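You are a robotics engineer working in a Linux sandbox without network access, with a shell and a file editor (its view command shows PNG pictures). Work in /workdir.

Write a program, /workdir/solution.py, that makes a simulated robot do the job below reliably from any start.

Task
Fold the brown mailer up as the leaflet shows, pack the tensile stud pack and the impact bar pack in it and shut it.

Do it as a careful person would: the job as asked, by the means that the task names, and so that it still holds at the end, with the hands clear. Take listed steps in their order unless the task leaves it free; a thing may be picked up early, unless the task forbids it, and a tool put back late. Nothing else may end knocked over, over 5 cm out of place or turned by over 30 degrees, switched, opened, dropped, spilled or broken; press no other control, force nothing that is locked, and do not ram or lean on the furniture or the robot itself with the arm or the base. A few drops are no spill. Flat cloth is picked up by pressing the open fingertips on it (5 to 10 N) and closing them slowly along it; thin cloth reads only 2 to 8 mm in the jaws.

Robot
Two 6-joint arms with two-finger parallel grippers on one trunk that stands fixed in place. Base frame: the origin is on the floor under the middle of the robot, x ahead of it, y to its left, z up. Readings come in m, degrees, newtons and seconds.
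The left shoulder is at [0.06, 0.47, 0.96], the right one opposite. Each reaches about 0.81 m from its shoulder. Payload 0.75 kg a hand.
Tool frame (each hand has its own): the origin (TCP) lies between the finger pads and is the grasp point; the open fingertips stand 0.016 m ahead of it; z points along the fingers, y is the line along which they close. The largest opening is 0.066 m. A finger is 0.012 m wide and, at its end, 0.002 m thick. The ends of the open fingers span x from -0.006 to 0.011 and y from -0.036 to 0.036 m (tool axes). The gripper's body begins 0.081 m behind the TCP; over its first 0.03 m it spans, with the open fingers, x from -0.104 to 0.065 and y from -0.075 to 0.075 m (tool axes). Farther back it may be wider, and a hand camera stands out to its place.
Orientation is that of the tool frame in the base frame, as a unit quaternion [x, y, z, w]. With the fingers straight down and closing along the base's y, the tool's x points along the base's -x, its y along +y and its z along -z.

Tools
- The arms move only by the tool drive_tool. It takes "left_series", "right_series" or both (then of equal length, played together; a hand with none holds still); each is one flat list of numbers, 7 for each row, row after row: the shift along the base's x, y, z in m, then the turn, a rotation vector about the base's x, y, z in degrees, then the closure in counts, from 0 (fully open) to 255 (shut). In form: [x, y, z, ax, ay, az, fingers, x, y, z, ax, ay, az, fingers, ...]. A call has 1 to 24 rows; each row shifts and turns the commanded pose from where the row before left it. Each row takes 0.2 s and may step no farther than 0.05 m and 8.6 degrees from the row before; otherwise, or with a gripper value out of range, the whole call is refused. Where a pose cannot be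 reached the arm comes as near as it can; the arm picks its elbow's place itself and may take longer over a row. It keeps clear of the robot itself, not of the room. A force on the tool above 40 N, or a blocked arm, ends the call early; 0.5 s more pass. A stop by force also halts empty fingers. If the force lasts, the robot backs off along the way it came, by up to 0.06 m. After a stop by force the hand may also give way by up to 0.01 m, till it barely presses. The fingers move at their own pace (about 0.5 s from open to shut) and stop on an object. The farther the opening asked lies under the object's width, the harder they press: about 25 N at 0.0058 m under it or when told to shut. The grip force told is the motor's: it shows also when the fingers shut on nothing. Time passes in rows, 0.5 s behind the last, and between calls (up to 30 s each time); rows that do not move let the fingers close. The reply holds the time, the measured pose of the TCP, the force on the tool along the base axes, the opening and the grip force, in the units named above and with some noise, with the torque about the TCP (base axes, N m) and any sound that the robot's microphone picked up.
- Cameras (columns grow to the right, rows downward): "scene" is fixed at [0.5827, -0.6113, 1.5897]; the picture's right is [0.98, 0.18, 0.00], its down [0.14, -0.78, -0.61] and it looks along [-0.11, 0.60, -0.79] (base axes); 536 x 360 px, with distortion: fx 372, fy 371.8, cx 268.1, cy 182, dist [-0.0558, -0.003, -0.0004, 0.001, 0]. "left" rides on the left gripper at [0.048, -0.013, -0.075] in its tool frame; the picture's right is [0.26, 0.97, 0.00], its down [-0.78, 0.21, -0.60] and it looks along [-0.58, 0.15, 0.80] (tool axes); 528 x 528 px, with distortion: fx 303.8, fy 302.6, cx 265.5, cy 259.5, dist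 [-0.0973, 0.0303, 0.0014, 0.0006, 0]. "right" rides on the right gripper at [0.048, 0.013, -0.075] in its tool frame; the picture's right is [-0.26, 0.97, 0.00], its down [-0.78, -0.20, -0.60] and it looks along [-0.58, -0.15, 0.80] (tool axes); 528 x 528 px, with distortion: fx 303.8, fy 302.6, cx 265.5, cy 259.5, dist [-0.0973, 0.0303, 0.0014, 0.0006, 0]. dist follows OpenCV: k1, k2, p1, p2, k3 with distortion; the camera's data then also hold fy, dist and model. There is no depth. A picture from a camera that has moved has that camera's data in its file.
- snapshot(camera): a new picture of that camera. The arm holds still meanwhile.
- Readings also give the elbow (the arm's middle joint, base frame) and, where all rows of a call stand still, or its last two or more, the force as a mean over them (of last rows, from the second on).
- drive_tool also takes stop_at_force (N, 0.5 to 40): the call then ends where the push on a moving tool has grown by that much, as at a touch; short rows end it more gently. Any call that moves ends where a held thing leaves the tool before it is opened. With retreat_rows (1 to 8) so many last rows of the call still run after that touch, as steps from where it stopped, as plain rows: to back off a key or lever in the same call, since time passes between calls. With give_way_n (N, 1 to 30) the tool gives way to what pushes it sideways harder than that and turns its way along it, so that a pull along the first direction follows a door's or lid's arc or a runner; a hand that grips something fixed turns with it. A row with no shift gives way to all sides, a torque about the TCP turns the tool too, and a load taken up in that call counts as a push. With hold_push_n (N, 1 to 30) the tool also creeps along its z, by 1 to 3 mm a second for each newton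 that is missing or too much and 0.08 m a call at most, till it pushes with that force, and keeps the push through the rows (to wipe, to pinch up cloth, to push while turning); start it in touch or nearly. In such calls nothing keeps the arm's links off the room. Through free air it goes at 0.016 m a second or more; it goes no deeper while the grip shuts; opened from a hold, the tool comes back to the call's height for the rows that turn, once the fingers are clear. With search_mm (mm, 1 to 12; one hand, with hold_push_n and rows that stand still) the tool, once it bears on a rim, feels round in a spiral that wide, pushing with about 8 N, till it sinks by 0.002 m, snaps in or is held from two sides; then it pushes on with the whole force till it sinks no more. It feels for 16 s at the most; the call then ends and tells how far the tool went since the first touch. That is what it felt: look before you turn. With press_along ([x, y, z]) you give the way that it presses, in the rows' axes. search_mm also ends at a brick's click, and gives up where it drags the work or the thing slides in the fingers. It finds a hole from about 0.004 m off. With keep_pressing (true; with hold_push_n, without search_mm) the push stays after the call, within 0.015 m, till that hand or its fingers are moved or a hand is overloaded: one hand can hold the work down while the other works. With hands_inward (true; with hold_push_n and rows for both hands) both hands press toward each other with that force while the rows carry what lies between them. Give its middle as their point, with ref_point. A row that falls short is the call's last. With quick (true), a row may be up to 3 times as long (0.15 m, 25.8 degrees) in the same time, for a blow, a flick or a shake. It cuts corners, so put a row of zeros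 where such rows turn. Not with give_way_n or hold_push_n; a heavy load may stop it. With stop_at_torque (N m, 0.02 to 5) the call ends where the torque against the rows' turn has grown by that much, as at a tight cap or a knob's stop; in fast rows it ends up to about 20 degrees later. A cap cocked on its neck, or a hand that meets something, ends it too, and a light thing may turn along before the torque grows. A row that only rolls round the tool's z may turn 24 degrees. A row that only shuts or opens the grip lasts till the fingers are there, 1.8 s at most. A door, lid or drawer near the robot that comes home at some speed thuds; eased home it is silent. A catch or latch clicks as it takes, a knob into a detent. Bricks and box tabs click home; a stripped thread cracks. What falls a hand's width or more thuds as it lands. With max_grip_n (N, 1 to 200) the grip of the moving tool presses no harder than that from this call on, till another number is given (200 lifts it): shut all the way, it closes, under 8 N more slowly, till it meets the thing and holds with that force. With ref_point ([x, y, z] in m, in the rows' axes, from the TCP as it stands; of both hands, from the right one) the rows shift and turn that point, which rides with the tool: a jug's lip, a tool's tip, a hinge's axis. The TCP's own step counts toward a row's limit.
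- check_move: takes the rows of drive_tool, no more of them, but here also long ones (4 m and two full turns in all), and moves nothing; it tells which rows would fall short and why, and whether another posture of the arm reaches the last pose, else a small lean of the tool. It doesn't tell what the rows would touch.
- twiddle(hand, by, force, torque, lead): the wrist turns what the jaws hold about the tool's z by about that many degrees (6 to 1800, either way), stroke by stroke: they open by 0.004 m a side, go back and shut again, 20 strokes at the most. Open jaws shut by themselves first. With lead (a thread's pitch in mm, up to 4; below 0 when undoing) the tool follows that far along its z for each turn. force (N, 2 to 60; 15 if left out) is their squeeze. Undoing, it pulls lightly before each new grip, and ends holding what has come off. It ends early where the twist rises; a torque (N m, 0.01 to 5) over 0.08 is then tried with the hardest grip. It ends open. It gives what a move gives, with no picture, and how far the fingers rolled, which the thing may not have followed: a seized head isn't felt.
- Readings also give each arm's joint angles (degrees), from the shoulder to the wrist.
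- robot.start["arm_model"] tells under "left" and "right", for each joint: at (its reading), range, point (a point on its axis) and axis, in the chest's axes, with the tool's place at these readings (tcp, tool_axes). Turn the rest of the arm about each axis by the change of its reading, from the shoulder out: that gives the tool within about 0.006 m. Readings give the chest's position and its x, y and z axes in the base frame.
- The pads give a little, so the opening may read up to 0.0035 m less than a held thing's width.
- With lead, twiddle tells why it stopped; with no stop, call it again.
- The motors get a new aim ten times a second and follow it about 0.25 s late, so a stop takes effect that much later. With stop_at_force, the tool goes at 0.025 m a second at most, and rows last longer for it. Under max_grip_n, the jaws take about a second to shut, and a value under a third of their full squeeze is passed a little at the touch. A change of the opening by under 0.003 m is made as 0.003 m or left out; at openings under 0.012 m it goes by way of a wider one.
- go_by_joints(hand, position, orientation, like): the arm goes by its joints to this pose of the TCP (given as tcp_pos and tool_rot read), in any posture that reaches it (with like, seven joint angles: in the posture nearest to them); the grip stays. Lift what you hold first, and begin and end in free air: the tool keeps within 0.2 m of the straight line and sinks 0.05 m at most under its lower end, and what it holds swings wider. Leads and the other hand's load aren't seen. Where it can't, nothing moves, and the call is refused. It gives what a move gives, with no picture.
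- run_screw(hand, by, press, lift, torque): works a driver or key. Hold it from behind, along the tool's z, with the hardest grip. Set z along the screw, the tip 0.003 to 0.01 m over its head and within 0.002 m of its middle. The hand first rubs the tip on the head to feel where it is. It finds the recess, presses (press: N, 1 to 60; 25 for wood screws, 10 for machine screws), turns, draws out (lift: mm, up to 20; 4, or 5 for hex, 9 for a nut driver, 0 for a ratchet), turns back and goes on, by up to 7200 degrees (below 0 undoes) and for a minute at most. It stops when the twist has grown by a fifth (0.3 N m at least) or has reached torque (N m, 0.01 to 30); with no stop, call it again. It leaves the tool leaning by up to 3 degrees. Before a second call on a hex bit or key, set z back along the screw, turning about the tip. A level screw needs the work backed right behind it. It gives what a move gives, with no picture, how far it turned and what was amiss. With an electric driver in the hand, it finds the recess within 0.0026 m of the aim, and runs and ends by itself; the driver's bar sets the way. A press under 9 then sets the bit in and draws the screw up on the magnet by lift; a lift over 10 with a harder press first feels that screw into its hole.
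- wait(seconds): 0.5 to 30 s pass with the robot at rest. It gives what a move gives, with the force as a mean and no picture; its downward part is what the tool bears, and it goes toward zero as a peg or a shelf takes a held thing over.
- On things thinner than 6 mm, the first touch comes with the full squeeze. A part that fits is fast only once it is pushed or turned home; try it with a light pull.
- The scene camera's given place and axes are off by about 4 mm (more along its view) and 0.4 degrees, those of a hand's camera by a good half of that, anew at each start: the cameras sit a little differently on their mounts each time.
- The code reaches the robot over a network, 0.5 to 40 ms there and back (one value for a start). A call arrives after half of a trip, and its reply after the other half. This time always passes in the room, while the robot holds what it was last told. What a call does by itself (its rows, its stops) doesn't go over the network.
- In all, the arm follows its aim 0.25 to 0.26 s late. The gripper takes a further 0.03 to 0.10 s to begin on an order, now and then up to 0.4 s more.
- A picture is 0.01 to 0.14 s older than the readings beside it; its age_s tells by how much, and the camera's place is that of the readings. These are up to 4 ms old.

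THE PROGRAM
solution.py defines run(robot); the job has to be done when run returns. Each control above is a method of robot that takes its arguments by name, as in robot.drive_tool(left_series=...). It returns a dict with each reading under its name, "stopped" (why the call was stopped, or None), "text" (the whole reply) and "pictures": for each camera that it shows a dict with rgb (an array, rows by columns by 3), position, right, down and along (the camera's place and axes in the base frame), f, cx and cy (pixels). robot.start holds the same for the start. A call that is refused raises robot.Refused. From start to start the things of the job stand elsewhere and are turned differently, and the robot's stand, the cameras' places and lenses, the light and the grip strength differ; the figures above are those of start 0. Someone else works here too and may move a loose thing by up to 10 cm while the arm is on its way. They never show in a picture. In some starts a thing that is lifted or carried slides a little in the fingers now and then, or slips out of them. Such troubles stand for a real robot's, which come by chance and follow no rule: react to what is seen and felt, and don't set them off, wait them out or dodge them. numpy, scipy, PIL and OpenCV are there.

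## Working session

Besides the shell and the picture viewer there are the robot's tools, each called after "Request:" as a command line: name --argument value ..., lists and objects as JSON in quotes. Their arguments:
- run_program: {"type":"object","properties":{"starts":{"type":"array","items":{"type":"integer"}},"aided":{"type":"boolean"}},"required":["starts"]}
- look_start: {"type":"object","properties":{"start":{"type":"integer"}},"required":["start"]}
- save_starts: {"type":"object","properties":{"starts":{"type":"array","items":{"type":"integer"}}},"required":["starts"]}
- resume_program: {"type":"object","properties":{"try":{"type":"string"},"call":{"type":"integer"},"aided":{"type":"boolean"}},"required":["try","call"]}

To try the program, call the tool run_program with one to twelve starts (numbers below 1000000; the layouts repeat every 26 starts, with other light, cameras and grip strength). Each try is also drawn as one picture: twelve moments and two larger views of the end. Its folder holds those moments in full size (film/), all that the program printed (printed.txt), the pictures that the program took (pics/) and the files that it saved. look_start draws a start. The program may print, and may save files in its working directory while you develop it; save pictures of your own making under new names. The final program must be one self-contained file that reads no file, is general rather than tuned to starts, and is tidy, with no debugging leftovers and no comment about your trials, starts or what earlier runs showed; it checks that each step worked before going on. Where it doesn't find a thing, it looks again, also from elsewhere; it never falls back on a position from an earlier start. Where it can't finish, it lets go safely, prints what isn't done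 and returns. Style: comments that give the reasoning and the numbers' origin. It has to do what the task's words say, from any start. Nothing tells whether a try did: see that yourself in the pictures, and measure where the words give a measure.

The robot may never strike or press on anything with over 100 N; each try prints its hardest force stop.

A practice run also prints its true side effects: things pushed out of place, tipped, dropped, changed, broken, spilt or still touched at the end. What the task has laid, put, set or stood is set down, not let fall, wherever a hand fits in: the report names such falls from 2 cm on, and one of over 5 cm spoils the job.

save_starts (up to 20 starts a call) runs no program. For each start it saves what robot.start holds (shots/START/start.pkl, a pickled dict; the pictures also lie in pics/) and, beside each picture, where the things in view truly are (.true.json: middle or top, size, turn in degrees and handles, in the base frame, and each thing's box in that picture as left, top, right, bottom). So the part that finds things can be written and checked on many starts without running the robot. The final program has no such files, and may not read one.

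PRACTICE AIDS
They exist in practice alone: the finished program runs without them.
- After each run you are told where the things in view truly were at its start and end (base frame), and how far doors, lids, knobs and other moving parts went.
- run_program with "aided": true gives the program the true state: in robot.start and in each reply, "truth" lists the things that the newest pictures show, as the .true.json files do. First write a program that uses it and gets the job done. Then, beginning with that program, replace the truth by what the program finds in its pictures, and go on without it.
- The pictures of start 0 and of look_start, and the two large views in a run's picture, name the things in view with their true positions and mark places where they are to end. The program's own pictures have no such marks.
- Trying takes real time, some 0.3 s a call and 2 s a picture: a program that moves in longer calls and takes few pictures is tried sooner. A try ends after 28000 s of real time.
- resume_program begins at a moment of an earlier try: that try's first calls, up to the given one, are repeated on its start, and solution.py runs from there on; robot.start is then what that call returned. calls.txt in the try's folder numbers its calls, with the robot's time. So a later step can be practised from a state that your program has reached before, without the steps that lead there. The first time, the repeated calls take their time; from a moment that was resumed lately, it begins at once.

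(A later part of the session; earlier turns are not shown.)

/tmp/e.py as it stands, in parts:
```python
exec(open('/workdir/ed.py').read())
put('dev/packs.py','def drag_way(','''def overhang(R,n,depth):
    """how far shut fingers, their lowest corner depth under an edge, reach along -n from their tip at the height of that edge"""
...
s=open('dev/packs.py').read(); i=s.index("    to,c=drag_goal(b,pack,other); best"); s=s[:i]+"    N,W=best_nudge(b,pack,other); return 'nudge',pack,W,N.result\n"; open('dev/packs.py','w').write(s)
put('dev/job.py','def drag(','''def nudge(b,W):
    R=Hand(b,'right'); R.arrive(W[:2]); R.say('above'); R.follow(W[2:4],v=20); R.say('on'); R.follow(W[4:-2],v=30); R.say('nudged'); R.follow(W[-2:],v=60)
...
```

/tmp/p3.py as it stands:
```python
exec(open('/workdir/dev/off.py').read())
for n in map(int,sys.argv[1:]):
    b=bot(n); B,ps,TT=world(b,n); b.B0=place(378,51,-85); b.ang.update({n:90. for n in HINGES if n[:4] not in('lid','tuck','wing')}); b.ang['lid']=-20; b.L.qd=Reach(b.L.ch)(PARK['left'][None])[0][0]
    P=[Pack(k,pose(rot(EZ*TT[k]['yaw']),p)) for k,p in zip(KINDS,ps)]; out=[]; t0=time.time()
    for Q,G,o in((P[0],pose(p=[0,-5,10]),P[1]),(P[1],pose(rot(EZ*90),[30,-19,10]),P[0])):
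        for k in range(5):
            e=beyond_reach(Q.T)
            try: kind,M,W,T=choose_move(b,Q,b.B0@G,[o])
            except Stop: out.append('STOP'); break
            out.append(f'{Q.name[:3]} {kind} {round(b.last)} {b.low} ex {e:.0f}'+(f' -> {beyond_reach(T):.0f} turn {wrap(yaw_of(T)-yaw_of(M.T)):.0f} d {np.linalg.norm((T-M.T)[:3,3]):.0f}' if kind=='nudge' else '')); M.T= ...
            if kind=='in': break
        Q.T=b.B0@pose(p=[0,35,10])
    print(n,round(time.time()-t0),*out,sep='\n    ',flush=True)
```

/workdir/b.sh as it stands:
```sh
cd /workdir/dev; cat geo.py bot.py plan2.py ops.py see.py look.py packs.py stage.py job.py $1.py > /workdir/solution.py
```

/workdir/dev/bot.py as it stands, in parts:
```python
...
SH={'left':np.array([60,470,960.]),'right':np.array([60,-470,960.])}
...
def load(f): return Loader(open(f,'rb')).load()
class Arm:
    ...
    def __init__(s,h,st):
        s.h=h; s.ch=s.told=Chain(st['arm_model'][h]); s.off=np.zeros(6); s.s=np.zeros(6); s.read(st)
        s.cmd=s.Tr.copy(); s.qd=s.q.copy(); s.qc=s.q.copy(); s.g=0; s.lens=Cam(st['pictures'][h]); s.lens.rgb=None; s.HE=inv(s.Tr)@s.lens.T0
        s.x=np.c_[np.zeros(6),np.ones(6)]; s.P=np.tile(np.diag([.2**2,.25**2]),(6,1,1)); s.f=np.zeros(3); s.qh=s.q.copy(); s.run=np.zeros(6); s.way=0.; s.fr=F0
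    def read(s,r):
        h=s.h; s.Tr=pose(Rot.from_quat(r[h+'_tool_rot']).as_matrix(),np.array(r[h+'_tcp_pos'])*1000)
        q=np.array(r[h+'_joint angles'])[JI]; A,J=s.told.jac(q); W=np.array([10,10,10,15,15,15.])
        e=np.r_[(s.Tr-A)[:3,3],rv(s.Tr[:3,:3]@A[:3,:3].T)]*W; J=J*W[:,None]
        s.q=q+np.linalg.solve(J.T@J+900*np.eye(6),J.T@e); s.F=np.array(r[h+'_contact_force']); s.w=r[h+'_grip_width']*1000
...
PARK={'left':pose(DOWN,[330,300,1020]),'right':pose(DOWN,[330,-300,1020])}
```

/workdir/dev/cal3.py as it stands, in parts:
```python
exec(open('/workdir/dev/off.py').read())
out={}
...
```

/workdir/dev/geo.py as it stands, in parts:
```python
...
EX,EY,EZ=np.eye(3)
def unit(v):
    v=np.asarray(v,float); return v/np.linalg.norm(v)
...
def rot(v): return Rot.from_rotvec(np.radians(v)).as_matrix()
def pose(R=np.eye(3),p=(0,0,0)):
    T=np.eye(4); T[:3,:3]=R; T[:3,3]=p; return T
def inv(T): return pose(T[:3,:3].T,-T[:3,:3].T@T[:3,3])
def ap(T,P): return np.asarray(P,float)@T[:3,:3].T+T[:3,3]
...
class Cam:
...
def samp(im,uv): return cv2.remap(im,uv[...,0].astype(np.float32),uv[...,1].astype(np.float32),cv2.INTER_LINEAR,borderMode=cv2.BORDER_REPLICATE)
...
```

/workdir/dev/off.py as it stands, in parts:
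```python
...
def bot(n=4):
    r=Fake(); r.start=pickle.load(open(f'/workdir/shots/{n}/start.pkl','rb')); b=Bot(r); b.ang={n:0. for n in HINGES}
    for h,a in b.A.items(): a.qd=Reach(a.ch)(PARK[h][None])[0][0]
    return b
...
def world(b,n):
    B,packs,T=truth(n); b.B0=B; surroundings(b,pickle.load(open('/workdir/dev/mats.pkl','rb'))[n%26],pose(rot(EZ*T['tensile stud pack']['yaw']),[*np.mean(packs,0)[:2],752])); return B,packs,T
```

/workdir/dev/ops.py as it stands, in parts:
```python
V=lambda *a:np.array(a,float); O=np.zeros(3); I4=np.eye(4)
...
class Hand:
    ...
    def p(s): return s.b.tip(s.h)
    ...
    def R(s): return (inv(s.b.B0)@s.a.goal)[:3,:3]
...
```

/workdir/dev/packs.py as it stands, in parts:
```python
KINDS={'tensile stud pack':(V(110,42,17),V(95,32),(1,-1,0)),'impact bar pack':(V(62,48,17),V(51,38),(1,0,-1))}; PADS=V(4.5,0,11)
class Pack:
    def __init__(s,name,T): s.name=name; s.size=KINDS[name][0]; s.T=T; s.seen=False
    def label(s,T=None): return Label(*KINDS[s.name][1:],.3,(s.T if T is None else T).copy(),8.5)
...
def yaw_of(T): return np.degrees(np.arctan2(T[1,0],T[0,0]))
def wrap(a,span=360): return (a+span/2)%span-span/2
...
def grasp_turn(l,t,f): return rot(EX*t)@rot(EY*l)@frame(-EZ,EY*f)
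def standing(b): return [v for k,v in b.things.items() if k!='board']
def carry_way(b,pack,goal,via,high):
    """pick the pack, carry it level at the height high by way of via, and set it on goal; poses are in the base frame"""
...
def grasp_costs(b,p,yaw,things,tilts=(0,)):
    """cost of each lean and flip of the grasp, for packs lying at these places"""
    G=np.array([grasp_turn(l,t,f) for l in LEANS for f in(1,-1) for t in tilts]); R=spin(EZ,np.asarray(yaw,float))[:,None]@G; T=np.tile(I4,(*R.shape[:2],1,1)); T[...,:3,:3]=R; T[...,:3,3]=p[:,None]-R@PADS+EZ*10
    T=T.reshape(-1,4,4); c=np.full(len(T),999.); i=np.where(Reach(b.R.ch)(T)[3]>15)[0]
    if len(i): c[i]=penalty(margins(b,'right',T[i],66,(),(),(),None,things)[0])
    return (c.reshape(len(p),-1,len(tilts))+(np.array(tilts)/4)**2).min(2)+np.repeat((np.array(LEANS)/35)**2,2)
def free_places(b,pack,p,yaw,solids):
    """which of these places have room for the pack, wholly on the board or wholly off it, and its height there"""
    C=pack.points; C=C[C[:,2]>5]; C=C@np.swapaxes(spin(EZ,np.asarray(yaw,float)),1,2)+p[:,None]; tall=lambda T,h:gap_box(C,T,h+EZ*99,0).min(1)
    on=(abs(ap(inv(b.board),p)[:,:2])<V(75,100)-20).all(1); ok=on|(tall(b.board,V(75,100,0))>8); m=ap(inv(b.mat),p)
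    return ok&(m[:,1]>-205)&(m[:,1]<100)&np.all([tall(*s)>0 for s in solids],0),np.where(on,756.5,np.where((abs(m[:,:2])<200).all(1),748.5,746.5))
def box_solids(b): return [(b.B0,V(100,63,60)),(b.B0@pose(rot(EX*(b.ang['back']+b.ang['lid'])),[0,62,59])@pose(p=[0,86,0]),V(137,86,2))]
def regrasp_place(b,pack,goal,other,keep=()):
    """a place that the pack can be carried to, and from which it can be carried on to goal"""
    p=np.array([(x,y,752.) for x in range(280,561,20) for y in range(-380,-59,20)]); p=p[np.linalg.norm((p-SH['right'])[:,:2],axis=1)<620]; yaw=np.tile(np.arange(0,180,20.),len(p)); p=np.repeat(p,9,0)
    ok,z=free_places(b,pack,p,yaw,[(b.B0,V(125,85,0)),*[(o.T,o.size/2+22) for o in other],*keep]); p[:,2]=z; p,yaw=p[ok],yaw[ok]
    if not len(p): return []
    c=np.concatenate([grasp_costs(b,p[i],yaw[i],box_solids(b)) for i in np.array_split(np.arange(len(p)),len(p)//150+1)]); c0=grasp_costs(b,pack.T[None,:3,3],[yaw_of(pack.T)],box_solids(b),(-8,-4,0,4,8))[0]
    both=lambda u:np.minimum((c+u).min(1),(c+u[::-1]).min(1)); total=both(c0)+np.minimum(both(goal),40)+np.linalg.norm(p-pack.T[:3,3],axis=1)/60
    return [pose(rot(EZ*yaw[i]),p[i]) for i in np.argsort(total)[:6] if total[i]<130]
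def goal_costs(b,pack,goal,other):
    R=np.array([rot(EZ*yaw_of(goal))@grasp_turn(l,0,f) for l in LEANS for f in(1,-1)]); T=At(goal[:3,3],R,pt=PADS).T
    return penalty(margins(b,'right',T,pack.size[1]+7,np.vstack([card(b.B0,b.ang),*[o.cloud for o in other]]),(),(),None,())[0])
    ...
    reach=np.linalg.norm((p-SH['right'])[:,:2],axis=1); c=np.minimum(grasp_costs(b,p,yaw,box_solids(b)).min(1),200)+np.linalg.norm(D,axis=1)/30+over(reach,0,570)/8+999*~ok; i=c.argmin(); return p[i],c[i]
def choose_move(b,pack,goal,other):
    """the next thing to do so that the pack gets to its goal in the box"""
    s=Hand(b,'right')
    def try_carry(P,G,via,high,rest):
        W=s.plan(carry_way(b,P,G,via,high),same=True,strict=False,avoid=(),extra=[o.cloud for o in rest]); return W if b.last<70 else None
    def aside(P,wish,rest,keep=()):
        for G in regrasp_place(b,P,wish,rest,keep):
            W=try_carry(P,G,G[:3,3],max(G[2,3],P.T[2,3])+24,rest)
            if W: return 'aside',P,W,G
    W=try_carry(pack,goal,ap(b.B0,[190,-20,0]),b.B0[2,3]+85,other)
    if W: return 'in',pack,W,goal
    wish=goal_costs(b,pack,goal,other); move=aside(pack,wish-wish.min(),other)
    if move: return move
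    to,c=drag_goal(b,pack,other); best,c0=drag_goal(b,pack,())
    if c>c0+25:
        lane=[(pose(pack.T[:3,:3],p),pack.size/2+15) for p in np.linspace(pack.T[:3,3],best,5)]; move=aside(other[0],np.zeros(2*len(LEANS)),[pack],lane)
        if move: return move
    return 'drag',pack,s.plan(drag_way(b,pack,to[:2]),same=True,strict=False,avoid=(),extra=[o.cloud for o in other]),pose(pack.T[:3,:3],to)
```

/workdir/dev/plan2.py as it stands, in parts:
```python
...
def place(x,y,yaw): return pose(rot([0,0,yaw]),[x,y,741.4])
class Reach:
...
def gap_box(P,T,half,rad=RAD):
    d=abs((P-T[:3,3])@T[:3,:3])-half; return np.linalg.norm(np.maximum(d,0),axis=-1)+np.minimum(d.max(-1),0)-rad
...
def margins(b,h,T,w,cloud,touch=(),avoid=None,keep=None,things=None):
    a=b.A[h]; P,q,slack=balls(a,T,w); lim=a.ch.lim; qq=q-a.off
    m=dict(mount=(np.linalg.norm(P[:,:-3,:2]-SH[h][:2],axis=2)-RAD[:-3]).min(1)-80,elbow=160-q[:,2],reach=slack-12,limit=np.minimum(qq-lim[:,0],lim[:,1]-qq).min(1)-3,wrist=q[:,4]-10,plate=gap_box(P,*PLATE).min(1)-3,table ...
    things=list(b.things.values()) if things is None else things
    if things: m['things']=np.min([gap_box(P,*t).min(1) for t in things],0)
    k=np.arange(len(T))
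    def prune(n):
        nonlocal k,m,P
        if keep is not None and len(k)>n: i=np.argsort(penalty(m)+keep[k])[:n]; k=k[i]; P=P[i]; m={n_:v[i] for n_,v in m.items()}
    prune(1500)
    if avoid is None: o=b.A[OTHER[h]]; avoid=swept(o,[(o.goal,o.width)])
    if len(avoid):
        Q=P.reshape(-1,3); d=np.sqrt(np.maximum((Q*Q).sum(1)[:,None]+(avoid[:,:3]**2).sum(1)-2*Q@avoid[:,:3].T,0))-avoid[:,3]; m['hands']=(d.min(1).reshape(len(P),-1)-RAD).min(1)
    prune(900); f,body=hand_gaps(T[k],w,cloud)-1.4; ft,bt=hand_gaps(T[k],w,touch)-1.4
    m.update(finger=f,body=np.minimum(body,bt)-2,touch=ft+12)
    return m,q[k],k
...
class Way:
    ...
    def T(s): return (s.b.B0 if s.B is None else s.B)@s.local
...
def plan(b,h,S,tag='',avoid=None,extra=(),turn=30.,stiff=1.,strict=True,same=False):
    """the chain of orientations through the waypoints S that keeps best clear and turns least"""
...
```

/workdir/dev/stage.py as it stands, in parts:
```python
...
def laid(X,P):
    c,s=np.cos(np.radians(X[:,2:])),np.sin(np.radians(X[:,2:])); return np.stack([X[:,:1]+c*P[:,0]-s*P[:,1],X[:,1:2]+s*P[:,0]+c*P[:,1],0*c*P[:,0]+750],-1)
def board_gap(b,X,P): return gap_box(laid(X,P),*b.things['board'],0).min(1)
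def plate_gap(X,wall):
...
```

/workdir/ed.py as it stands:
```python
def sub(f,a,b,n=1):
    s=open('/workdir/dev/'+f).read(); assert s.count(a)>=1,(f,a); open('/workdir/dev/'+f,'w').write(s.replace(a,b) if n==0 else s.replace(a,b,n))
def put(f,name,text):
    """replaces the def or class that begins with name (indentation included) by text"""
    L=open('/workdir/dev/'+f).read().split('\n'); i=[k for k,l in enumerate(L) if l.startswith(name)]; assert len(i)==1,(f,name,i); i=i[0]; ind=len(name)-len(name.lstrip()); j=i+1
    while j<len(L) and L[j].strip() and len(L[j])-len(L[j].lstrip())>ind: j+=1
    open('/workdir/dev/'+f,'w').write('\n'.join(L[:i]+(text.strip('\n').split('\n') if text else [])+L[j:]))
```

```bash
cd /workdir; cat ed.py; sed -i "s#('dev/packs.py',#('packs.py',#; s#('dev/job.py',#('job.py',#; s#open('packs.py','w')#open('dev/packs.py','w')#" /tmp/e.py; python3 /tmp/e.py; export OMP_NUM_THREADS=1; (python3 /tmp/p3.py 25 3 11 24 5 8 > /tmp/o1 2>&1 & python3 /tmp/p3.py 22 16 9 1 2 6 > /tmp/o2 2>&1; wait); cat /tmp/o1 /tmp/o2
```

```text
def sub(f,a,b,n=1):
    s=open('/workdir/dev/'+f).read(); assert s.count(a)>=1,(f,a); open('/workdir/dev/'+f,'w').write(s.replace(a,b) if n==0 else s.replace(a,b,n))
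def put(f,name,text):
    """replaces the def or class that begins with name (indentation included) by text"""
    L=open('/workdir/dev/'+f).read().split('\n'); i=[k for k,l in enumerate(L) if l.startswith(name)]; assert len(i)==1,(f,name,i); i=i[0]; ind=len(name)-len(name.lstrip()); j=i+1
    while j<len(L) and L[j].strip() and len(L[j])-len(L[j].lstrip())>ind: j+=1
    open('/workdir/dev/'+f,'w').write('\n'.join(L[:i]+(text.strip('\n').split('\n') if text else [])+L[j:]))
25
    5
    ten nudge 8 {} ex -3 -> -87 turn 40 d 16
    ten in 36 {'finger': 4, 'body': 2} ex -87
    imp nudge 32 {'reach': 17, 'limit': 3, 'body': 10} ex 93 -> 7 turn 70 d 40
    STOP
3
    9
    ten nudge 4 {} ex -10 -> -63 turn -40 d 16
    ten in 63 {'reach': 12, 'limit': 5, 'finger': 4, 'body': 0} ex -63
    imp nudge 94 {'limit': 1, 'wrist': 9, 'body': 7} ex 85 -> -16 turn 55 d 32
    imp nudge 38 {'limit': 4, 'body': 9} ex -16 -> -45 turn 25 d 10
    STOP
11
    13
    ten nudge 13 {} ex 92 -> 66 turn -25 d 44
    ten nudge 142 {'reach': 15, 'limit': 0, 'wrist': 5, 'body': 0} ex 66 -> 10 turn -25 d 10
    ten nudge 27 {'limit': 5, 'finger': 5, 'body': 15} ex 10 -> -11 turn -25 d 10
    ten nudge 1929 {'reach': -58, 'limit': -16, 'wrist': 10, 'body': 2} ex -11 -> -27 turn 40 d 69
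    ten nudge 52 {'wrist': 9, 'finger': 4, 'body': 6} ex -27 -> -74 turn -25 d 10
    imp in 48 {'limit': 7, 'finger': 4, 'body': 1} ex -4
24
    24
    ten nudge 238 {'reach': 16, 'limit': 0, 'wrist': 8, 'body': 0} ex 82 -> 46 turn 25 d 10
    ten nudge 1269 {'reach': 7, 'limit': -5, 'wrist': 8, 'finger': 5, 'body': -7} ex 46 -> 5 turn 25 d 10
    ten nudge 1861 {'reach': 15, 'limit': -2, 'finger': -5, 'body': -23} ex 5 -> -13 turn 25 d 10
    ten nudge 2099 {'reach': -58, 'limit': -16, 'body': 1} ex -13 -> -33 turn -40 d 69
    ten nudge 453 {'limit': 2, 'finger': 1, 'body': -10} ex -33 -> -68 turn 25 d 10
    imp nudge 14 {} ex -13 -> -76 turn 40 d 15
    imp nudge 20 {'limit': 7} ex -76 -> -90 turn 25 d 15
    STOP
5
    1
    ten aside 31 {'reach': 17, 'limit': 1} ex 18
    ten in 29 {'finger': 4, 'body': 0} ex -92
    imp aside 12 {'body': 14} ex -62
    imp in 12 {'finger': 4, 'body': 11} ex -95
8
    2
    ten in 29 {'finger': 4, 'body': 0} ex -48
    imp nudge 28 {'limit': 4, 'wrist': 11} ex 44 -> -65 turn -55 d 21
    imp aside 3 {} ex -65
    imp in 3 {} ex -93
22
    2
    ten nudge 108 {'limit': 2, 'wrist': 1, 'body': 15} ex 84 -> -31 turn -55 d 21
    ten aside 18 {'limit': 4} ex -31
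    ten in 29 {'finger': 4, 'body': 0} ex -100
    imp in 13 {'finger': 4, 'body': 11} ex -11
16
    15
    ten nudge 7 {} ex -40 -> -105 turn 55 d 21
    ten nudge 16 {'finger': 4} ex -105 -> -135 turn 25 d 10
    ten nudge 958 {'reach': 15, 'limit': 0, 'finger': -6, 'body': -17} ex -135 -> -156 turn 55 d 93
    ten in 30 {'finger': 4, 'body': 0} ex -156
    imp nudge 74 {'limit': 1, 'body': 4} ex 57 -> -69 turn -70 d 26
    imp nudge 38 {'limit': 7, 'body': 5} ex -69 -> -85 turn -25 d 10
    STOP
9
    2
    ten nudge 15 {'limit': 6} ex 25 -> -48 turn 40 d 16
    ten aside 8 {'limit': 6} ex -48
    ten in 29 {'finger': 4, 'body': 0} ex -73
    imp in 11 {'finger': 4, 'body': 11} ex -55
1
    7
    ten in 47 {'reach': 15, 'limit': 6, 'finger': 4, 'body': 2} ex -55
    imp nudge 42 {'limit': 5, 'wrist': 10, 'body': 8} ex 38 -> -81 turn 55 d 32
    imp nudge 156 {'limit': 4, 'body': -4} ex -81 -> -100 turn 25 d 15
    imp nudge 16 {'body': 12} ex -100 -> -111 turn -25 d 15
    imp nudge 55 {'limit': 5, 'body': 1} ex -111 -> -130 turn 25 d 15
    imp aside 33 {'wrist': 5, 'finger': 4, 'body': 14} ex -130
2
    2
    ten in 32 {'finger': 4, 'body': 2} ex -58
    imp nudge 12 {} ex 37 -> -79 turn 55 d 32
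    imp aside 61 {'reach': 18, 'limit': 7, 'body': 0} ex -79
    imp in 13 {'finger': 4, 'body': 11} ex -123
6
    1
    ten aside 46 {'reach': 14, 'limit': 1, 'wrist': 2} ex 1
    ten in 30 {'finger': 4, 'body': 2} ex -133
    imp aside 38 {'wrist': 9, 'table': 6, 'body': 0} ex -47
    imp in 8 {'finger': 4, 'body': 11} ex -111
```

```bash
cd /workdir; cat > /tmp/p4.py <<'E'
exec(open('/workdir/dev/off.py').read())
ims=[]; names={}
for n in range(26):
    b=bot(n); B,ps,TT=world(b,n); cam=Cam(b.r.start['pictures']['scene'])
    X,Y=np.meshgrid(np.arange(900,100,-2.5),np.arange(350,-650,-2.5),indexing='ij'); im=samp(cam.rgb,cam.px(np.stack([X,Y,0*X+740],-1))).copy()
    px=lambda p:(int((350-p[1])/2.5),int((900-p[0])/2.5))
    for r in(450,550,650): cv2.circle(im,px(SH['right']),int(r/2.5),(255,255,0),1)
    Bc=place(378,51,-85); cv2.polylines(im,[np.array([px(ap(Bc,(x,y,0))) for x,y in((-98,-61),(98,-61),(98,61),(137,85),(137,120),(-137,120),(-137,85),(-98,61))])],True,(255,0,0),1); cv2.polylines(im,[np.array([px(ap(Bc,(x,y,0))) for x,y in((98,-61),(222,-61),(222,61),(98,61))])],True,(255,0,255),1)
    cv2.putText(im,str(n),(5,20),0,.7,(255,0,0),2); ims.append(im)
    print(n,b.mat[:2,3].round(),'board in mat',ap(inv(b.mat),b.board[:3,3])[:2].round(),[k for k in TT if 'mailer' not in k and 'pack' not in k])
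for k,sel in enumerate((ims[:12],ims[12:24])): cv2.imwrite(f'/workdir/view/top{k}.png',np.vstack([np.hstack(sel[i:i+4]) for i in(0,4,8)])[...,::-1])
E
python3 /tmp/p4.py
```

```text
0 [428. 148.] board in mat [382. -91.] []
1 [358. 219.] board in mat [375. -85.] []
2 [393. 178.] board in mat [ 355. -103.] []
3 [391. 252.] board in mat [ 335. -105.] []
4 [396. 112.] board in mat [385. -47.] []
5 [358. 218.] board in mat [354. -54.] []
6 [396. 178.] board in mat [344. -24.] []
7 [359. 219.] board in mat [378. -59.] ['dispatch board']
8 [394. 115.] board in mat [394. -63.] []
9 [464. 112.] board in mat [380. -97.] []
10 [390. 110.] board in mat [375. -24.] []
11 [398. 247.] board in mat [391. -96.] []
12 [353. 145.] board in mat [383. -39.] []
13 [325. 173.] board in mat [ 383. -105.] []
14 [396. 185.] board in mat [389. -46.] []
15 [392. 112.] board in mat [369. -86.] ['dispatch board']
16 [322. 252.] board in mat [353. -83.] []
17 [396. 246.] board in mat [384. -86.] []
18 [282. 218.] board in mat [354.  -9.] []
19 [388. 111.] board in mat [385. -63.] []
20 [395. 185.] board in mat [ 347. -113.] ['dispatch board']
21 [396. 185.] board in mat [395. -43.] []
22 [421. 142.] board in mat [365. -66.] []
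23 [391. 112.] board in mat [361. -38.] []
24 [355. 290.] board in mat [342. -90.] []
25 [431. 213.] board in mat [ 347. -101.] []
```

View /workdir/view/top0.png

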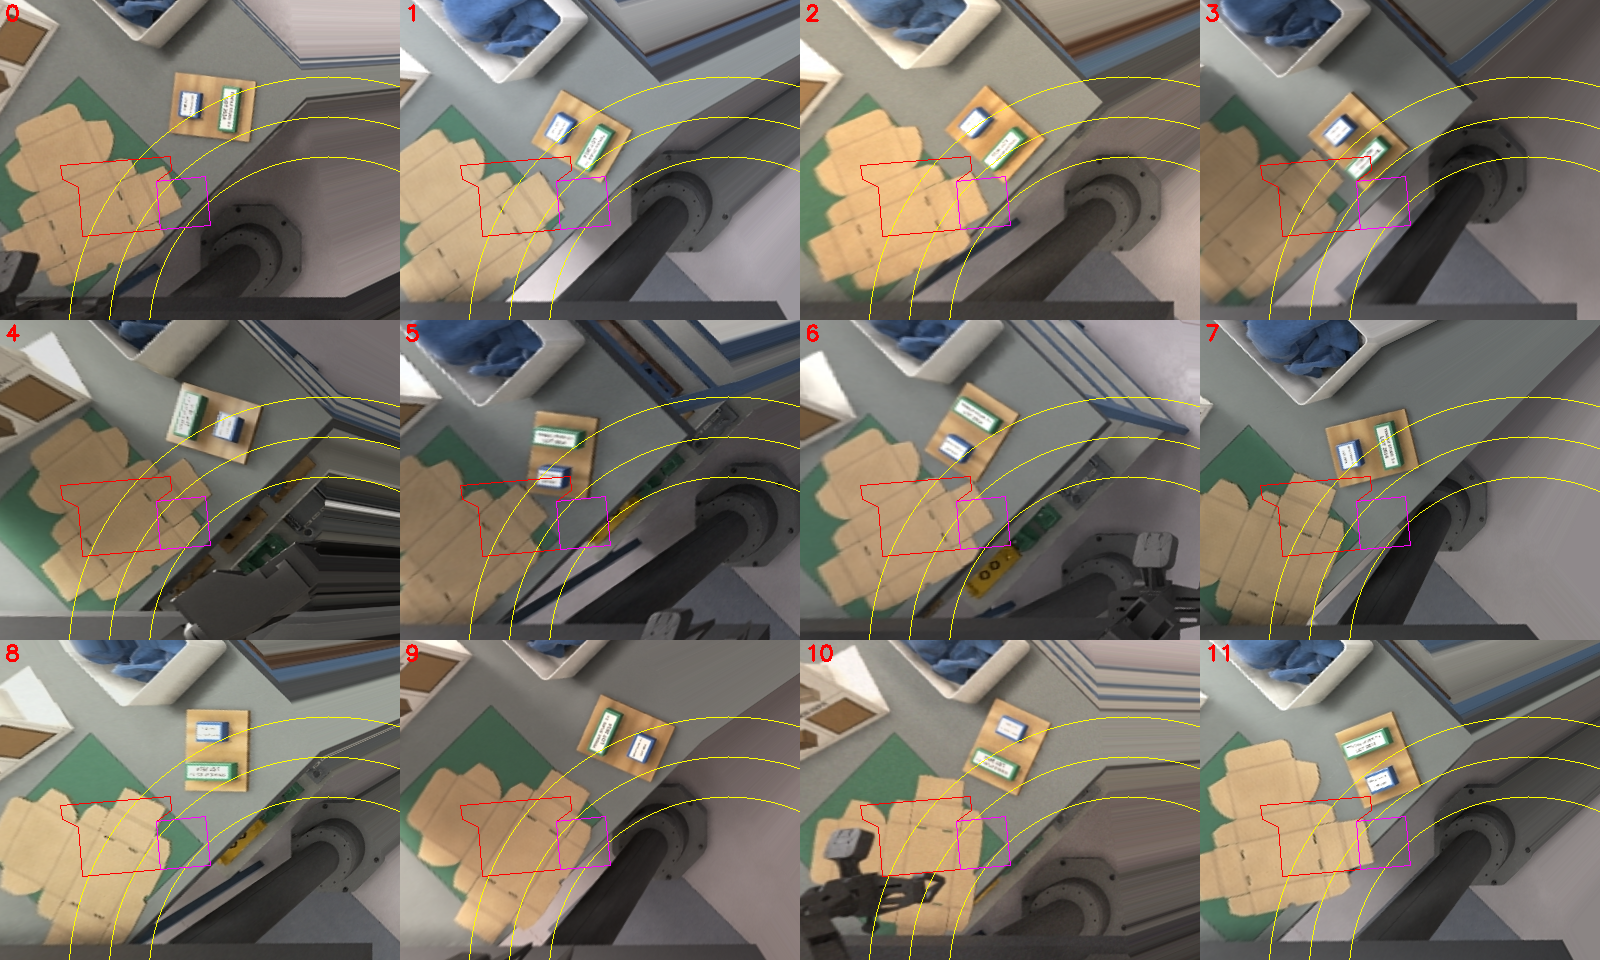

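View /workdir/view/top1.png

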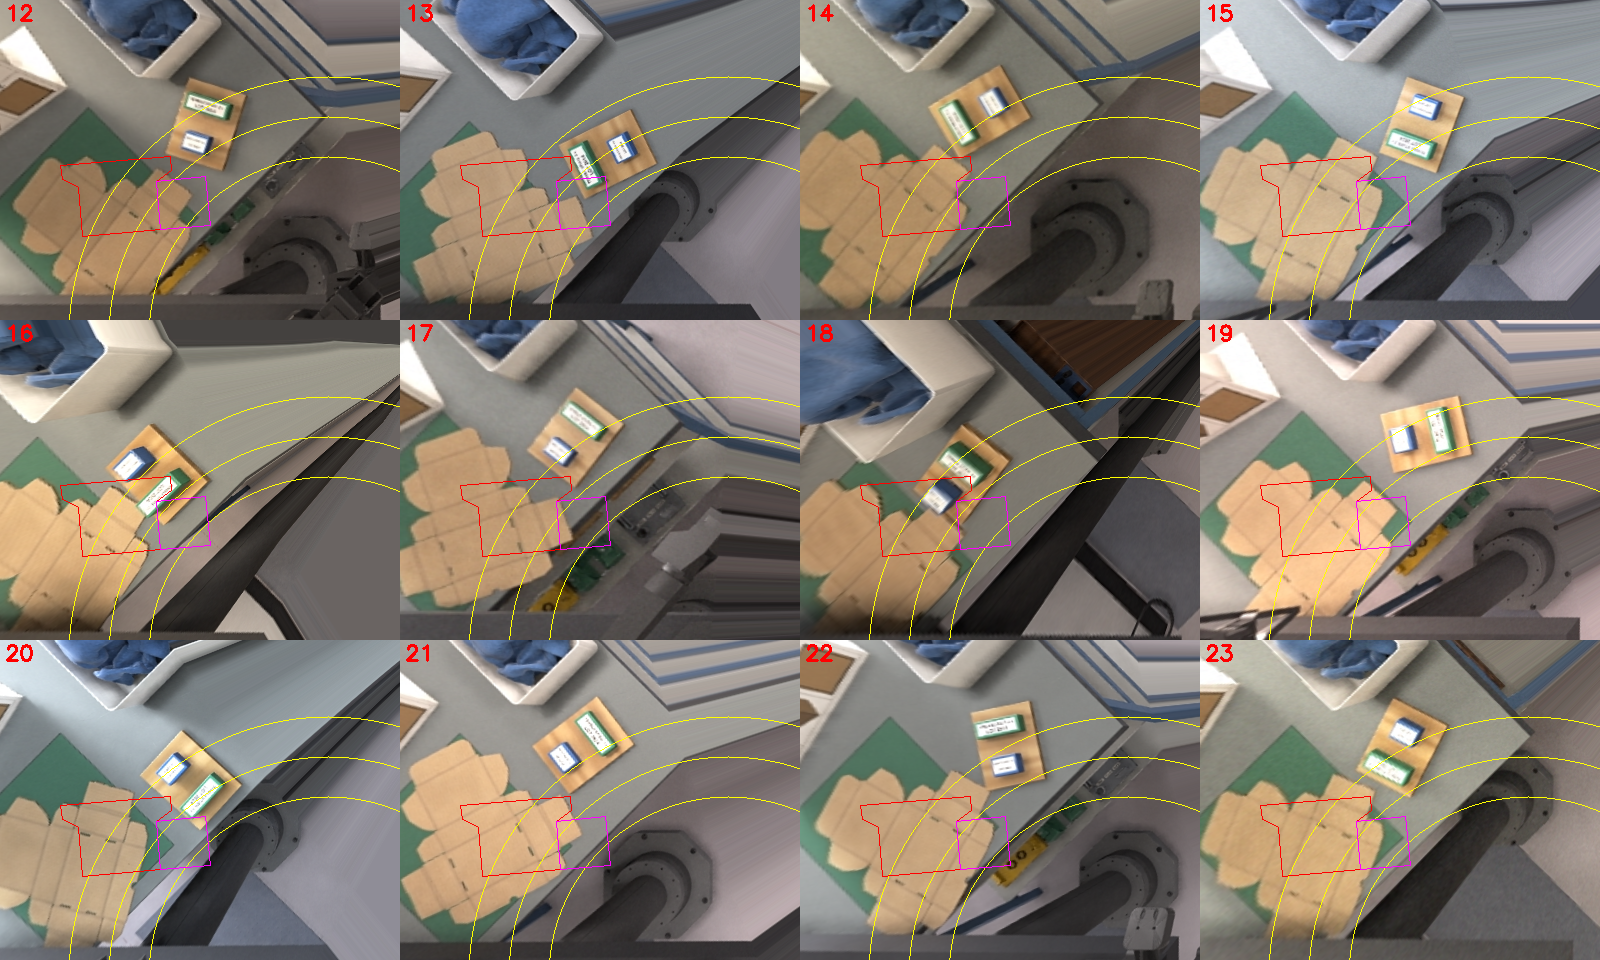

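```bash
cd /workdir; cat > /tmp/e.py <<'E'
exec(open('/workdir/ed.py').read())
sub('packs.py',"s.T=T; s.seen=False","s.T=T; s.seen=s.packed=False")
put('packs.py','def standing(',"def standing(b): return [b.things['leaflet']]\ndef lying(b): return [b.things['board']]+[P.solid for P in b.packs if P.seen and not P.packed]")
sub('plan2.py',"things=list(b.things.values()) if things is None else things","things=(standing(b)+lying(b) if b.things else ()) if things is None else things")
put('stage.py','def board_gap(',"def board_gap(b,X,P): Q=laid(X,P); return np.min([gap_box(Q,T,h+EZ*20,0).min(1) for T,h in lying(b)],0)")
put('packs.py','def box_solids(','''def box_solids(b): return [] if b.ang['back']<60 else [(b.B0,V(100,63,60)),(b.B0@pose(rot(EX*(b.ang['back']+b.ang['lid'])),[0,62,59])@pose(p=[0,86,0]),V(137,86,2))]
def as_built(b):
    """the scene as it will be when the packs go in"""
    if len(b.latched)==2: return b
    c=copy.copy(b); c.B0=place(378,51,-85); c.ang={**dict.fromkeys(HINGES,90.),'lid':-20.,'tuck':0.,'wingL':0.,'wingR':0.}; return c''')
put('packs.py','def regrasp_place(','''def regrasp_place(b,pack,goal,other):
    """places that the pack can be carried to now, and from which it can later be carried on to its goal"""
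    later=as_built(b); p=np.array([(x,y,752.) for x in range(380,641,20) for y in range(-380,-59,20)]); p=p[np.linalg.norm((p-SH['right'])[:,:2],axis=1)<640]; yaw=np.tile(np.arange(0,180,20.),len(p)); p=np.repeat(p,9,0)
    keep=[(b.B0,V(125,85,0))] if later is b else [(b.B0,V(245,145,0)),(later.B0,V(255,95,0))]
    ok,z=free_places(b,pack,p,yaw,keep+[(o.T,o.size/2+22) for o in other]); p[:,2]=z; p,yaw=p[ok],yaw[ok]
    if not len(p): return []
    c=np.concatenate([grasp_costs(b,p[i],yaw[i],box_solids(later)) for i in np.array_split(np.arange(len(p)),len(p)//150+1)]); c0=grasp_costs(b,pack.T[None,:3,3],[yaw_of(pack.T)],box_solids(b),(-8,-4,0,4,8))[0]
    both=lambda u:np.minimum((c+u).min(1),(c+u[::-1]).min(1)); total=both(c0)+np.minimum(both(goal),40)+np.linalg.norm(p-pack.T[:3,3],axis=1)/60; out=[]
    while len(out)<6 and total.min()<130:
        i=total.argmin(); out.append(pose(rot(EZ*yaw[i]),p[i])); total[i]=999; total+=3*(abs(yaw-yaw[i])<1)
    return out''')
put('packs.py','def choose_move(','''def choose_move(b,pack,goal,other):
    """the next thing to do so that the pack gets to its goal in the box"""
    def try_carry(b,G,via,high):
        W=plan(b,'right',carry_way(b,pack,G,via,high),same=True,strict=False,avoid=(),extra=[o.cloud for o in other]); return b.last,b.low,W
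    later=as_built(b); goal=later.B0@goal; c,low,W=try_carry(later,goal,ap(later.B0,[190,-20,0]),b.B0[2,3]+85); direct=('in',W,goal,c,low)
    if c<(70 if later is b else 45) or (pack.moves>1 and c<100): return direct
    wish=goal_costs(later,pack,goal,other)
    for G in regrasp_place(b,pack,wish-wish.min(),other):
        c,low,W=try_carry(b,G,G[:3,3],max(G[2,3],pack.T[2,3])+24)
        if c<70: return 'aside',W,G,c,low
    if direct[3]<100: return direct
    N,W=best_nudge(b,pack,other); return 'nudge',W,N.result,b.last,b.low''')
sub('packs.py',"s.seen=s.packed=False","s.seen=s.packed=False; s.moves=0")
E
python3 /tmp/e.py; cat > /tmp/p3.py <<'E'
exec(open('/workdir/dev/off.py').read())
for n in map(int,sys.argv[1:]):
    b=bot(n); B,ps,TT=world(b,n); b.L.qd=Reach(b.L.ch)(PARK['left'][None])[0][0]
    P=[Pack(k,pose(rot(EZ*TT[k]['yaw']),p)) for k,p in zip(KINDS,ps)]; out=[]; t0=time.time()
    J=[(P[0],pose(p=[0,-5,10]),P[1]),(P[1],pose(rot(EZ*90),[30,-19,10]),P[0])]
    for Q,G,o in sorted(J,key=lambda j:np.linalg.norm(j[0].T[:3,3]-SH['right'])):
        for k in range(5):
            e=beyond_reach(Q.T)
            try: kind,W,T,c,low=choose_move(b,Q,G,[o])
            except Stop: out.append('STOP'); break
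            out.append(f'{Q.name[:3]} {kind} {round(c)} {low if c>45 else ""}'+(f' ex {e:.0f} -> {beyond_reach(T):.0f} turn {wrap(yaw_of(T)-yaw_of(Q.T)):.0f}' if kind=='nudge' else f'{T[:3,3].round()} {yaw_of(T):.0f}' if kind=='aside' else ''))
            if kind=='in': break
            Q.T=T; Q.moves+=kind=='aside'
    print(n,round(time.time()-t0),*out,sep=' | ',flush=True)
E
export OMP_NUM_THREADS=1; (python3 /tmp/p3.py $(seq 0 12) > /tmp/o1 2>&1 & python3 /tmp/p3.py $(seq 13 25) > /tmp/o2 2>&1; wait); cat /tmp/o1 /tmp/o2
```

```text
0 | 1 | ten in 32  | imp aside 19 [ 520. -140.  746.] 100 | imp in 34 
1 | 2 | ten aside 1 [ 540. -160.  756.] 60 | ten in 29  | imp nudge 37  ex 38 -> -81 turn 55 | imp aside 16 [ 600. -260.  746.] 40 | imp in 7 
2 | 2 | ten in 32  | imp nudge 24  ex 37 -> -78 turn 55 | imp in 32 
3 | 3 | ten aside 21 [ 540. -140.  756.] 60 | ten in 32  | imp nudge 126 {'reach': 14, 'limit': 1, 'wrist': 8, 'body': 2} ex 85 -> -48 turn 70 | imp aside 6 [ 600. -220.  746.] 0 | imp in 4 
4 | 1 | imp in 7  | ten aside 14 [ 580. -320.  746.] 160 | ten in 30 
5 | 1 | imp aside 1 [ 520. -120.  756.] 80 | imp in 12  | ten aside 38 [ 600. -220.  746.] 60 | ten in 29 
6 | 1 | imp aside 3 [ 520. -160.  746.] 100 | imp in 26  | ten aside 21 [ 600. -240.  746.] 60 | ten in 29 
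7 | 1 | ten aside 1 [ 580. -160.  756.] 60 | ten in 29  | imp aside 13 [ 600. -260.  746.] 60 | imp in 7 
8 | 2 | ten in 29  | imp nudge 43  ex 44 -> -65 turn -55 | imp aside 5 [ 620. -340.  746.] 160 | imp in 1 
9 | 1 | imp in 11  | ten nudge 15  ex 25 -> -48 turn 40 | ten aside 11 [ 560. -180.  746.] 60 | ten in 29 
10 | 1 | ten in 30  | imp aside 31 [ 600. -280.  746.] 160 | imp in 1 
11 | 7 | imp aside 24 [ 540. -140.  756.] 60 | imp in 13  | ten nudge 16  ex 92 -> 66 turn -25 | ten nudge 251 {'reach': 10, 'limit': -1, 'wrist': 1, 'body': 2} ex 66 -> -8 turn -40 | ten aside 50 {'limit': 1, 'wrist': 7, 'body': 2}[ 620. -260.  746.] 60 | ten in 29 
12 | 1 | imp in 8  | ten aside 13 [ 620. -280.  746.] 160 | ten in 30 
13 | 1 | imp in 7  | ten aside 1 [ 540. -100.  756.] 80 | ten in 44 
14 | 1 | imp aside 5 [ 580. -260.  746.] 140 | imp in 1  | ten aside 4 [ 600. -160.  756.] 0 | ten in 35 
15 | 0 | ten in 29  | imp in 14 
16 | 2 | ten aside 1 [ 520. -200.  746.] 40 | ten in 30  | imp nudge 20  ex 57 -> -61 turn -70 | imp aside 2 [ 580. -260.  746.] 60 | imp in 7 
17 | 1 | imp aside 2 [ 540. -180.  746.] 160 | imp in 5  | ten aside 19 [ 640. -280.  746.] 160 | ten in 32 
18 | 1 | imp aside 1 [ 520. -200.  746.] 60 | imp in 7  | ten aside 1 [ 600. -200.  746.] 60 | ten in 35 
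19 | 0 | ten in 30  | imp in 17 
20 | 2 | ten in 30  | imp nudge 17  ex 30 -> -84 turn 55 | imp in 28 
21 | 1 | imp aside 4 [ 520. -160.  746.] 100 | imp in 26  | ten aside 15 [ 600. -260.  746.] 140 | ten in 31 
22 | 2 | imp in 13  | ten nudge 108 {'limit': 2, 'wrist': 1, 'body': 15} ex 84 -> -31 turn -55 | ten aside 22 [ 620. -300.  746.] 160 | ten in 30 
23 | 1 | ten in 29  | imp aside 14 [ 600. -280.  746.] 160 | imp in 1 
24 | 1 | imp aside 6 [ 540. -180.  746.] 0 | imp in 3  | ten nudge 60 {'limit': 0, 'wrist': 9} ex 82 -> -41 turn 70 | ten aside 8 [ 620. -260.  746.] 60 | ten in 29 
25 | 4 | ten aside 29 [ 560. -160.  756.] 80 | ten in 29  | imp nudge 27  ex 93 -> 7 turn 70 | STOP
```

```bash
cd /workdir; cat > /tmp/p5.py <<'E'
exec(open('/workdir/dev/off.py').read())
n=int(sys.argv[1]); b=bot(n); B,ps,TT=world(b,n); print(b.R.ch.lim)
P=[Pack(k,pose(rot(EZ*TT[k]['yaw']),p)) for k,p in zip(KINDS,ps)]; Q=max(P,key=lambda P:beyond_reach(P.T))
for N in(Nudge(Q,k,side,end,a) for k in(0,1) for side in(1,-1) for end in(1,-1) for a in(25,55)):
    e=beyond_reach(N.result)
    if e<beyond_reach(Q.T)-8:
        rad=unit((Q.T[:3,3]-SH['right'])*[1,1,0]); W=plan(b,'right',N.way(b),same=True,strict=False,avoid=()); c1=b.last; l1=b.low; W2=plan(b,'right',N.way(b),strict=False,avoid=(),turn=15)
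        print(N.angle,'n.rad %.2f'%(N.n@rad),'dr %.0f'%((N.point-Q.T[:3,3])@rad),'ex %.0f'%e,round(c1),l1,round(b.last),b.low,W2[3].q.round(),W2[-3].q.round())
E
python3 /tmp/p5.py 25 & python3 /tmp/p5.py 11 > /tmp/o2; wait; cat /tmp/o2
```

```text
[[-175.  175.]
 [-104.   70.]
 [   2.  178.]
 [-175.  175.]
 [-105.  126.]
 [-175.  175.]]
25 n.rad -0.18 dr -18 ex 60 12 {} 12 {} [  36.   59.   57.   11.   28. -152.] [  33.   58.   60.   15.   27. -158.]
55 n.rad -0.18 dr -18 ex 14 13 {} 13 {} [  39.   59.   57.  -11.   28. -147.] [  34.   59.   57.   -4.   28. -158.]
55 n.rad -0.18 dr 7 ex 34 313 {'reach': 17, 'limit': -1, 'wrist': 7} 206 {'limit': 0, 'wrist': 2} [ 35.  63.  52.  30.  24. -48.] [ 31.  67.  49.  45.  16. -68.]
55 n.rad 0.18 dr -7 ex 42 24 {'limit': 4} 22 {'limit': 5} [ 26.  62.  57.  44.  26. 112.] [ 33.  58.  60.  15.  28. 143.]
25 n.rad 0.18 dr 18 ex 53 226 {'limit': -1, 'wrist': 6} 226 {'limit': -1, 'wrist': 6} [  28.   65.   55.   61.   16. -130.] [  30.   68.   49.   49.   16. -117.]
55 n.rad 0.18 dr 18 ex -18 331 {'reach': 17, 'limit': -1, 'wrist': 4} 239 {'reach': 17, 'limit': -1, 'wrist': 0} [ 27.  65.  53.  59.  17. -53.] [ 33.  66.  51.  45.  14. -37.]
55 n.rad -0.98 dr -27 ex 58 43 {'limit': 0} 32 {'limit': 2} [ 34.  57.  63.  15.  26. 157.] [ 33.  65.  50.  32.  25. 144.]
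25 n.rad -0.98 dr -20 ex 66 23 {'limit': 4} 23 {'limit': 5} [ 30.  59.  58.  19.  29. 151.] [ 27.  62.  56.  42.  26. 129.]
55 n.rad -0.98 dr -20 ex 15 52 {'limit': 0} 46 {'limit': 1, 'wrist': 6} [ 33.  58.  60.  -4.  26. 140.] [ 34.  66.  48. -16.  22. 151.]
25 n.rad 0.98 dr 20 ex 47 451 {'reach': 15, 'limit': -1, 'wrist': 0} 327 {'reach': 13, 'limit': -1, 'wrist': 3} [ 34.  67.  48.  38.  14. -43.] [ 37.  64.  51.   3.  21. -10.]
55 n.rad 0.98 dr 20 ex -21 420 {'reach': 10, 'limit': -3, 'wrist': 6} 300 {'reach': 15, 'limit': -1, 'wrist': 4} [ 34.  67.  48.  38.  14. -43.] [ 36.  60.  53.  11.  31. -32.]
25 n.rad 0.98 dr 27 ex 79 679 {'reach': 5, 'limit': -5, 'wrist': 4} 584 {'reach': 6, 'limit': -4, 'wrist': 0} [ 30.  70.  42.  39.  19. -47.] [ 35.  65.  53. -49.  14.  48.]
55 n.rad 0.98 dr 27 ex 17 551 {'reach': 6, 'limit': -4, 'wrist': 5} 445 {'reach': 6, 'limit': -4, 'wrist': 1} [ 30.  70.  42.  39.  19. -47.] [ 26.  63.  53.  40.  28. -49.]
[[-175.  175.]
 [-104.   70.]
 [   2.  178.]
 [-175.  175.]
 [-105.  126.]
 [-175.  175.]]
55 n.rad -0.21 dr -2 ex 39 311 {'limit': -1, 'wrist': 4} 209 {'reach': 15, 'limit': -1, 'wrist': 0} [ 32.  62.  55. -35.  24.  59.] [ 37.  67.  50. -17.  10.  38.]
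25 n.rad -0.21 dr -22 ex 66 12 {} 12 {} [  28.   59.   58.    2.   27. -138.] [  34.   58.   60.   -6.   26. -126.]
55 n.rad -0.21 dr -22 ex 51 27 {'limit': 4, 'wrist': 11} 23 {'limit': 5, 'wrist': 11} [ 28.  59.  58.   3.  28. 115.] [ 41.  62.  56. -31.  21. 156.]
25 n.rad 0.21 dr 22 ex 42 461 {'limit': -1, 'wrist': 1} 457 {'reach': 18, 'limit': -1, 'wrist': 0} [ 42.  66.  51. -57.  19. 105.] [ 38.  68.  48. -48.  16. 124.]
55 n.rad 0.21 dr 22 ex -50 333 {'limit': -1, 'wrist': 1} 326 {'reach': 14, 'limit': -2, 'wrist': 3} [ 43.  67.  50. -56.  20.  89.] [30. 63. 52. -9. 21. -8.]
55 n.rad 0.21 dr 2 ex 57 36 {'limit': 3, 'wrist': 11} 30 {'limit': 4} [  42.   63.   54.  -32.   22. -113.] [  29.   58.   59.    1.   27. -152.]
25 n.rad 0.98 dr 11 ex 43 294 {'reach': 13, 'limit': -2, 'wrist': 9} 93 {'reach': 15, 'limit': 0, 'wrist': 2} [ 31.  66.  51. -37.  12.  49.] [ 33.  61.  55. -36.  25.  46.]
55 n.rad 0.98 dr 11 ex -23 284 {'reach': 13, 'limit': -2, 'wrist': 9} 75 {'reach': 15, 'limit': 0, 'wrist': 2} [ 31.  66.  51. -37.  12.  49.] [ 33.  56.  62. -23.  29.  35.]
25 n.rad 0.98 dr 30 ex 82 709 {'reach': 1, 'limit': -6, 'wrist': 1} 579 {'reach': 6, 'limit': -4, 'wrist': 1} [ 37.  70.  42. -10.  14.  15.] [ 42.  64.  54. -60.  18.  63.]
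55 n.rad 0.98 dr 30 ex 21 677 {'reach': -1, 'limit': -7, 'wrist': 7} 439 {'reach': 6, 'limit': -4, 'wrist': 0} [ 37.  70.  42. -10.  14.  15.] [ 39.  60.  54. -11.  31.  17.]
55 n.rad -0.98 dr -30 ex 64 172 {'reach': 17, 'limit': -2, 'wrist': 9} 65 {'limit': 0, 'wrist': 1} [ 33.  57.  61. -22.  29. 139.] [ 32.  67.  51. -42.  11. 160.]
25 n.rad -0.98 dr -11 ex 63 54 {'limit': 1, 'wrist': 8} 46 {'limit': 2, 'wrist': 10} [  39.   61.   54.  -11.   30. -148.] [  40.   65.   49.  -26.   24. -135.]
55 n.rad -0.98 dr -11 ex 13 437 {'reach': 5, 'limit': -6, 'wrist': 6} 408 {'reach': 11, 'limit': -4, 'wrist': 3} [  36.   61.   54.   10.   30. -136.] [  33.   71.   43.   37.   16. -162.]
```

```bash
cd /workdir; cat > /tmp/p6.py <<'E'
exec(open('/workdir/dev/off.py').read())
import glob
F=sorted(glob.glob('/workdir/runs/086_start25/pack_*.pkl'))[:7]; ims=[]
for f in F:
    cam,name,T=load(f); X,Y=np.meshgrid(np.arange(-65,65,.25),np.arange(-32,32,.25)); im=samp(cam.rgb,cam.px(ap(T,np.stack([X,Y,0*X+8.5],-1)))).copy(); s=KINDS[name][0]; l=KINDS[name][1]
    for h,c in((s,(255,0,0)),(l,(255,0,255))): cv2.rectangle(im,(int((65-h[0]/2)*4),int((32-h[1]/2)*4)),(int((65+h[0]/2)*4),int((32+h[1]/2)*4)),c,1)
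    ims.append(im); print(f[-12:],name,cam.T[:3,3].round(),np.linalg.norm(cam.T[:3,3]-T[:3,3]).round())
ims+=[ims[0]*0]*(9-len(ims)); cv2.imwrite('/workdir/view/m.png',np.vstack([np.hstack(ims[i:i+3]) for i in(0,3,6)])[...,::-1])
E
python3 /tmp/p6.py
```

```text
pack_601.pkl tensile stud pack [ 561. -221.  935.] 198.0
pack_605.pkl impact bar pack [ 621. -181.  978.] 249.0
pack_619.pkl tensile stud pack [ 526. -151.  955.] 200.0
pack_622.pkl impact bar pack [ 604. -146.  939.] 202.0
pack_626.pkl impact bar pack [ 604. -144.  935.] 197.0
pack_652.pkl tensile stud pack [ 387.   54. 1002.] 252.0
pack_656.pkl impact bar pack [ 602. -146.  937.] 199.0
```

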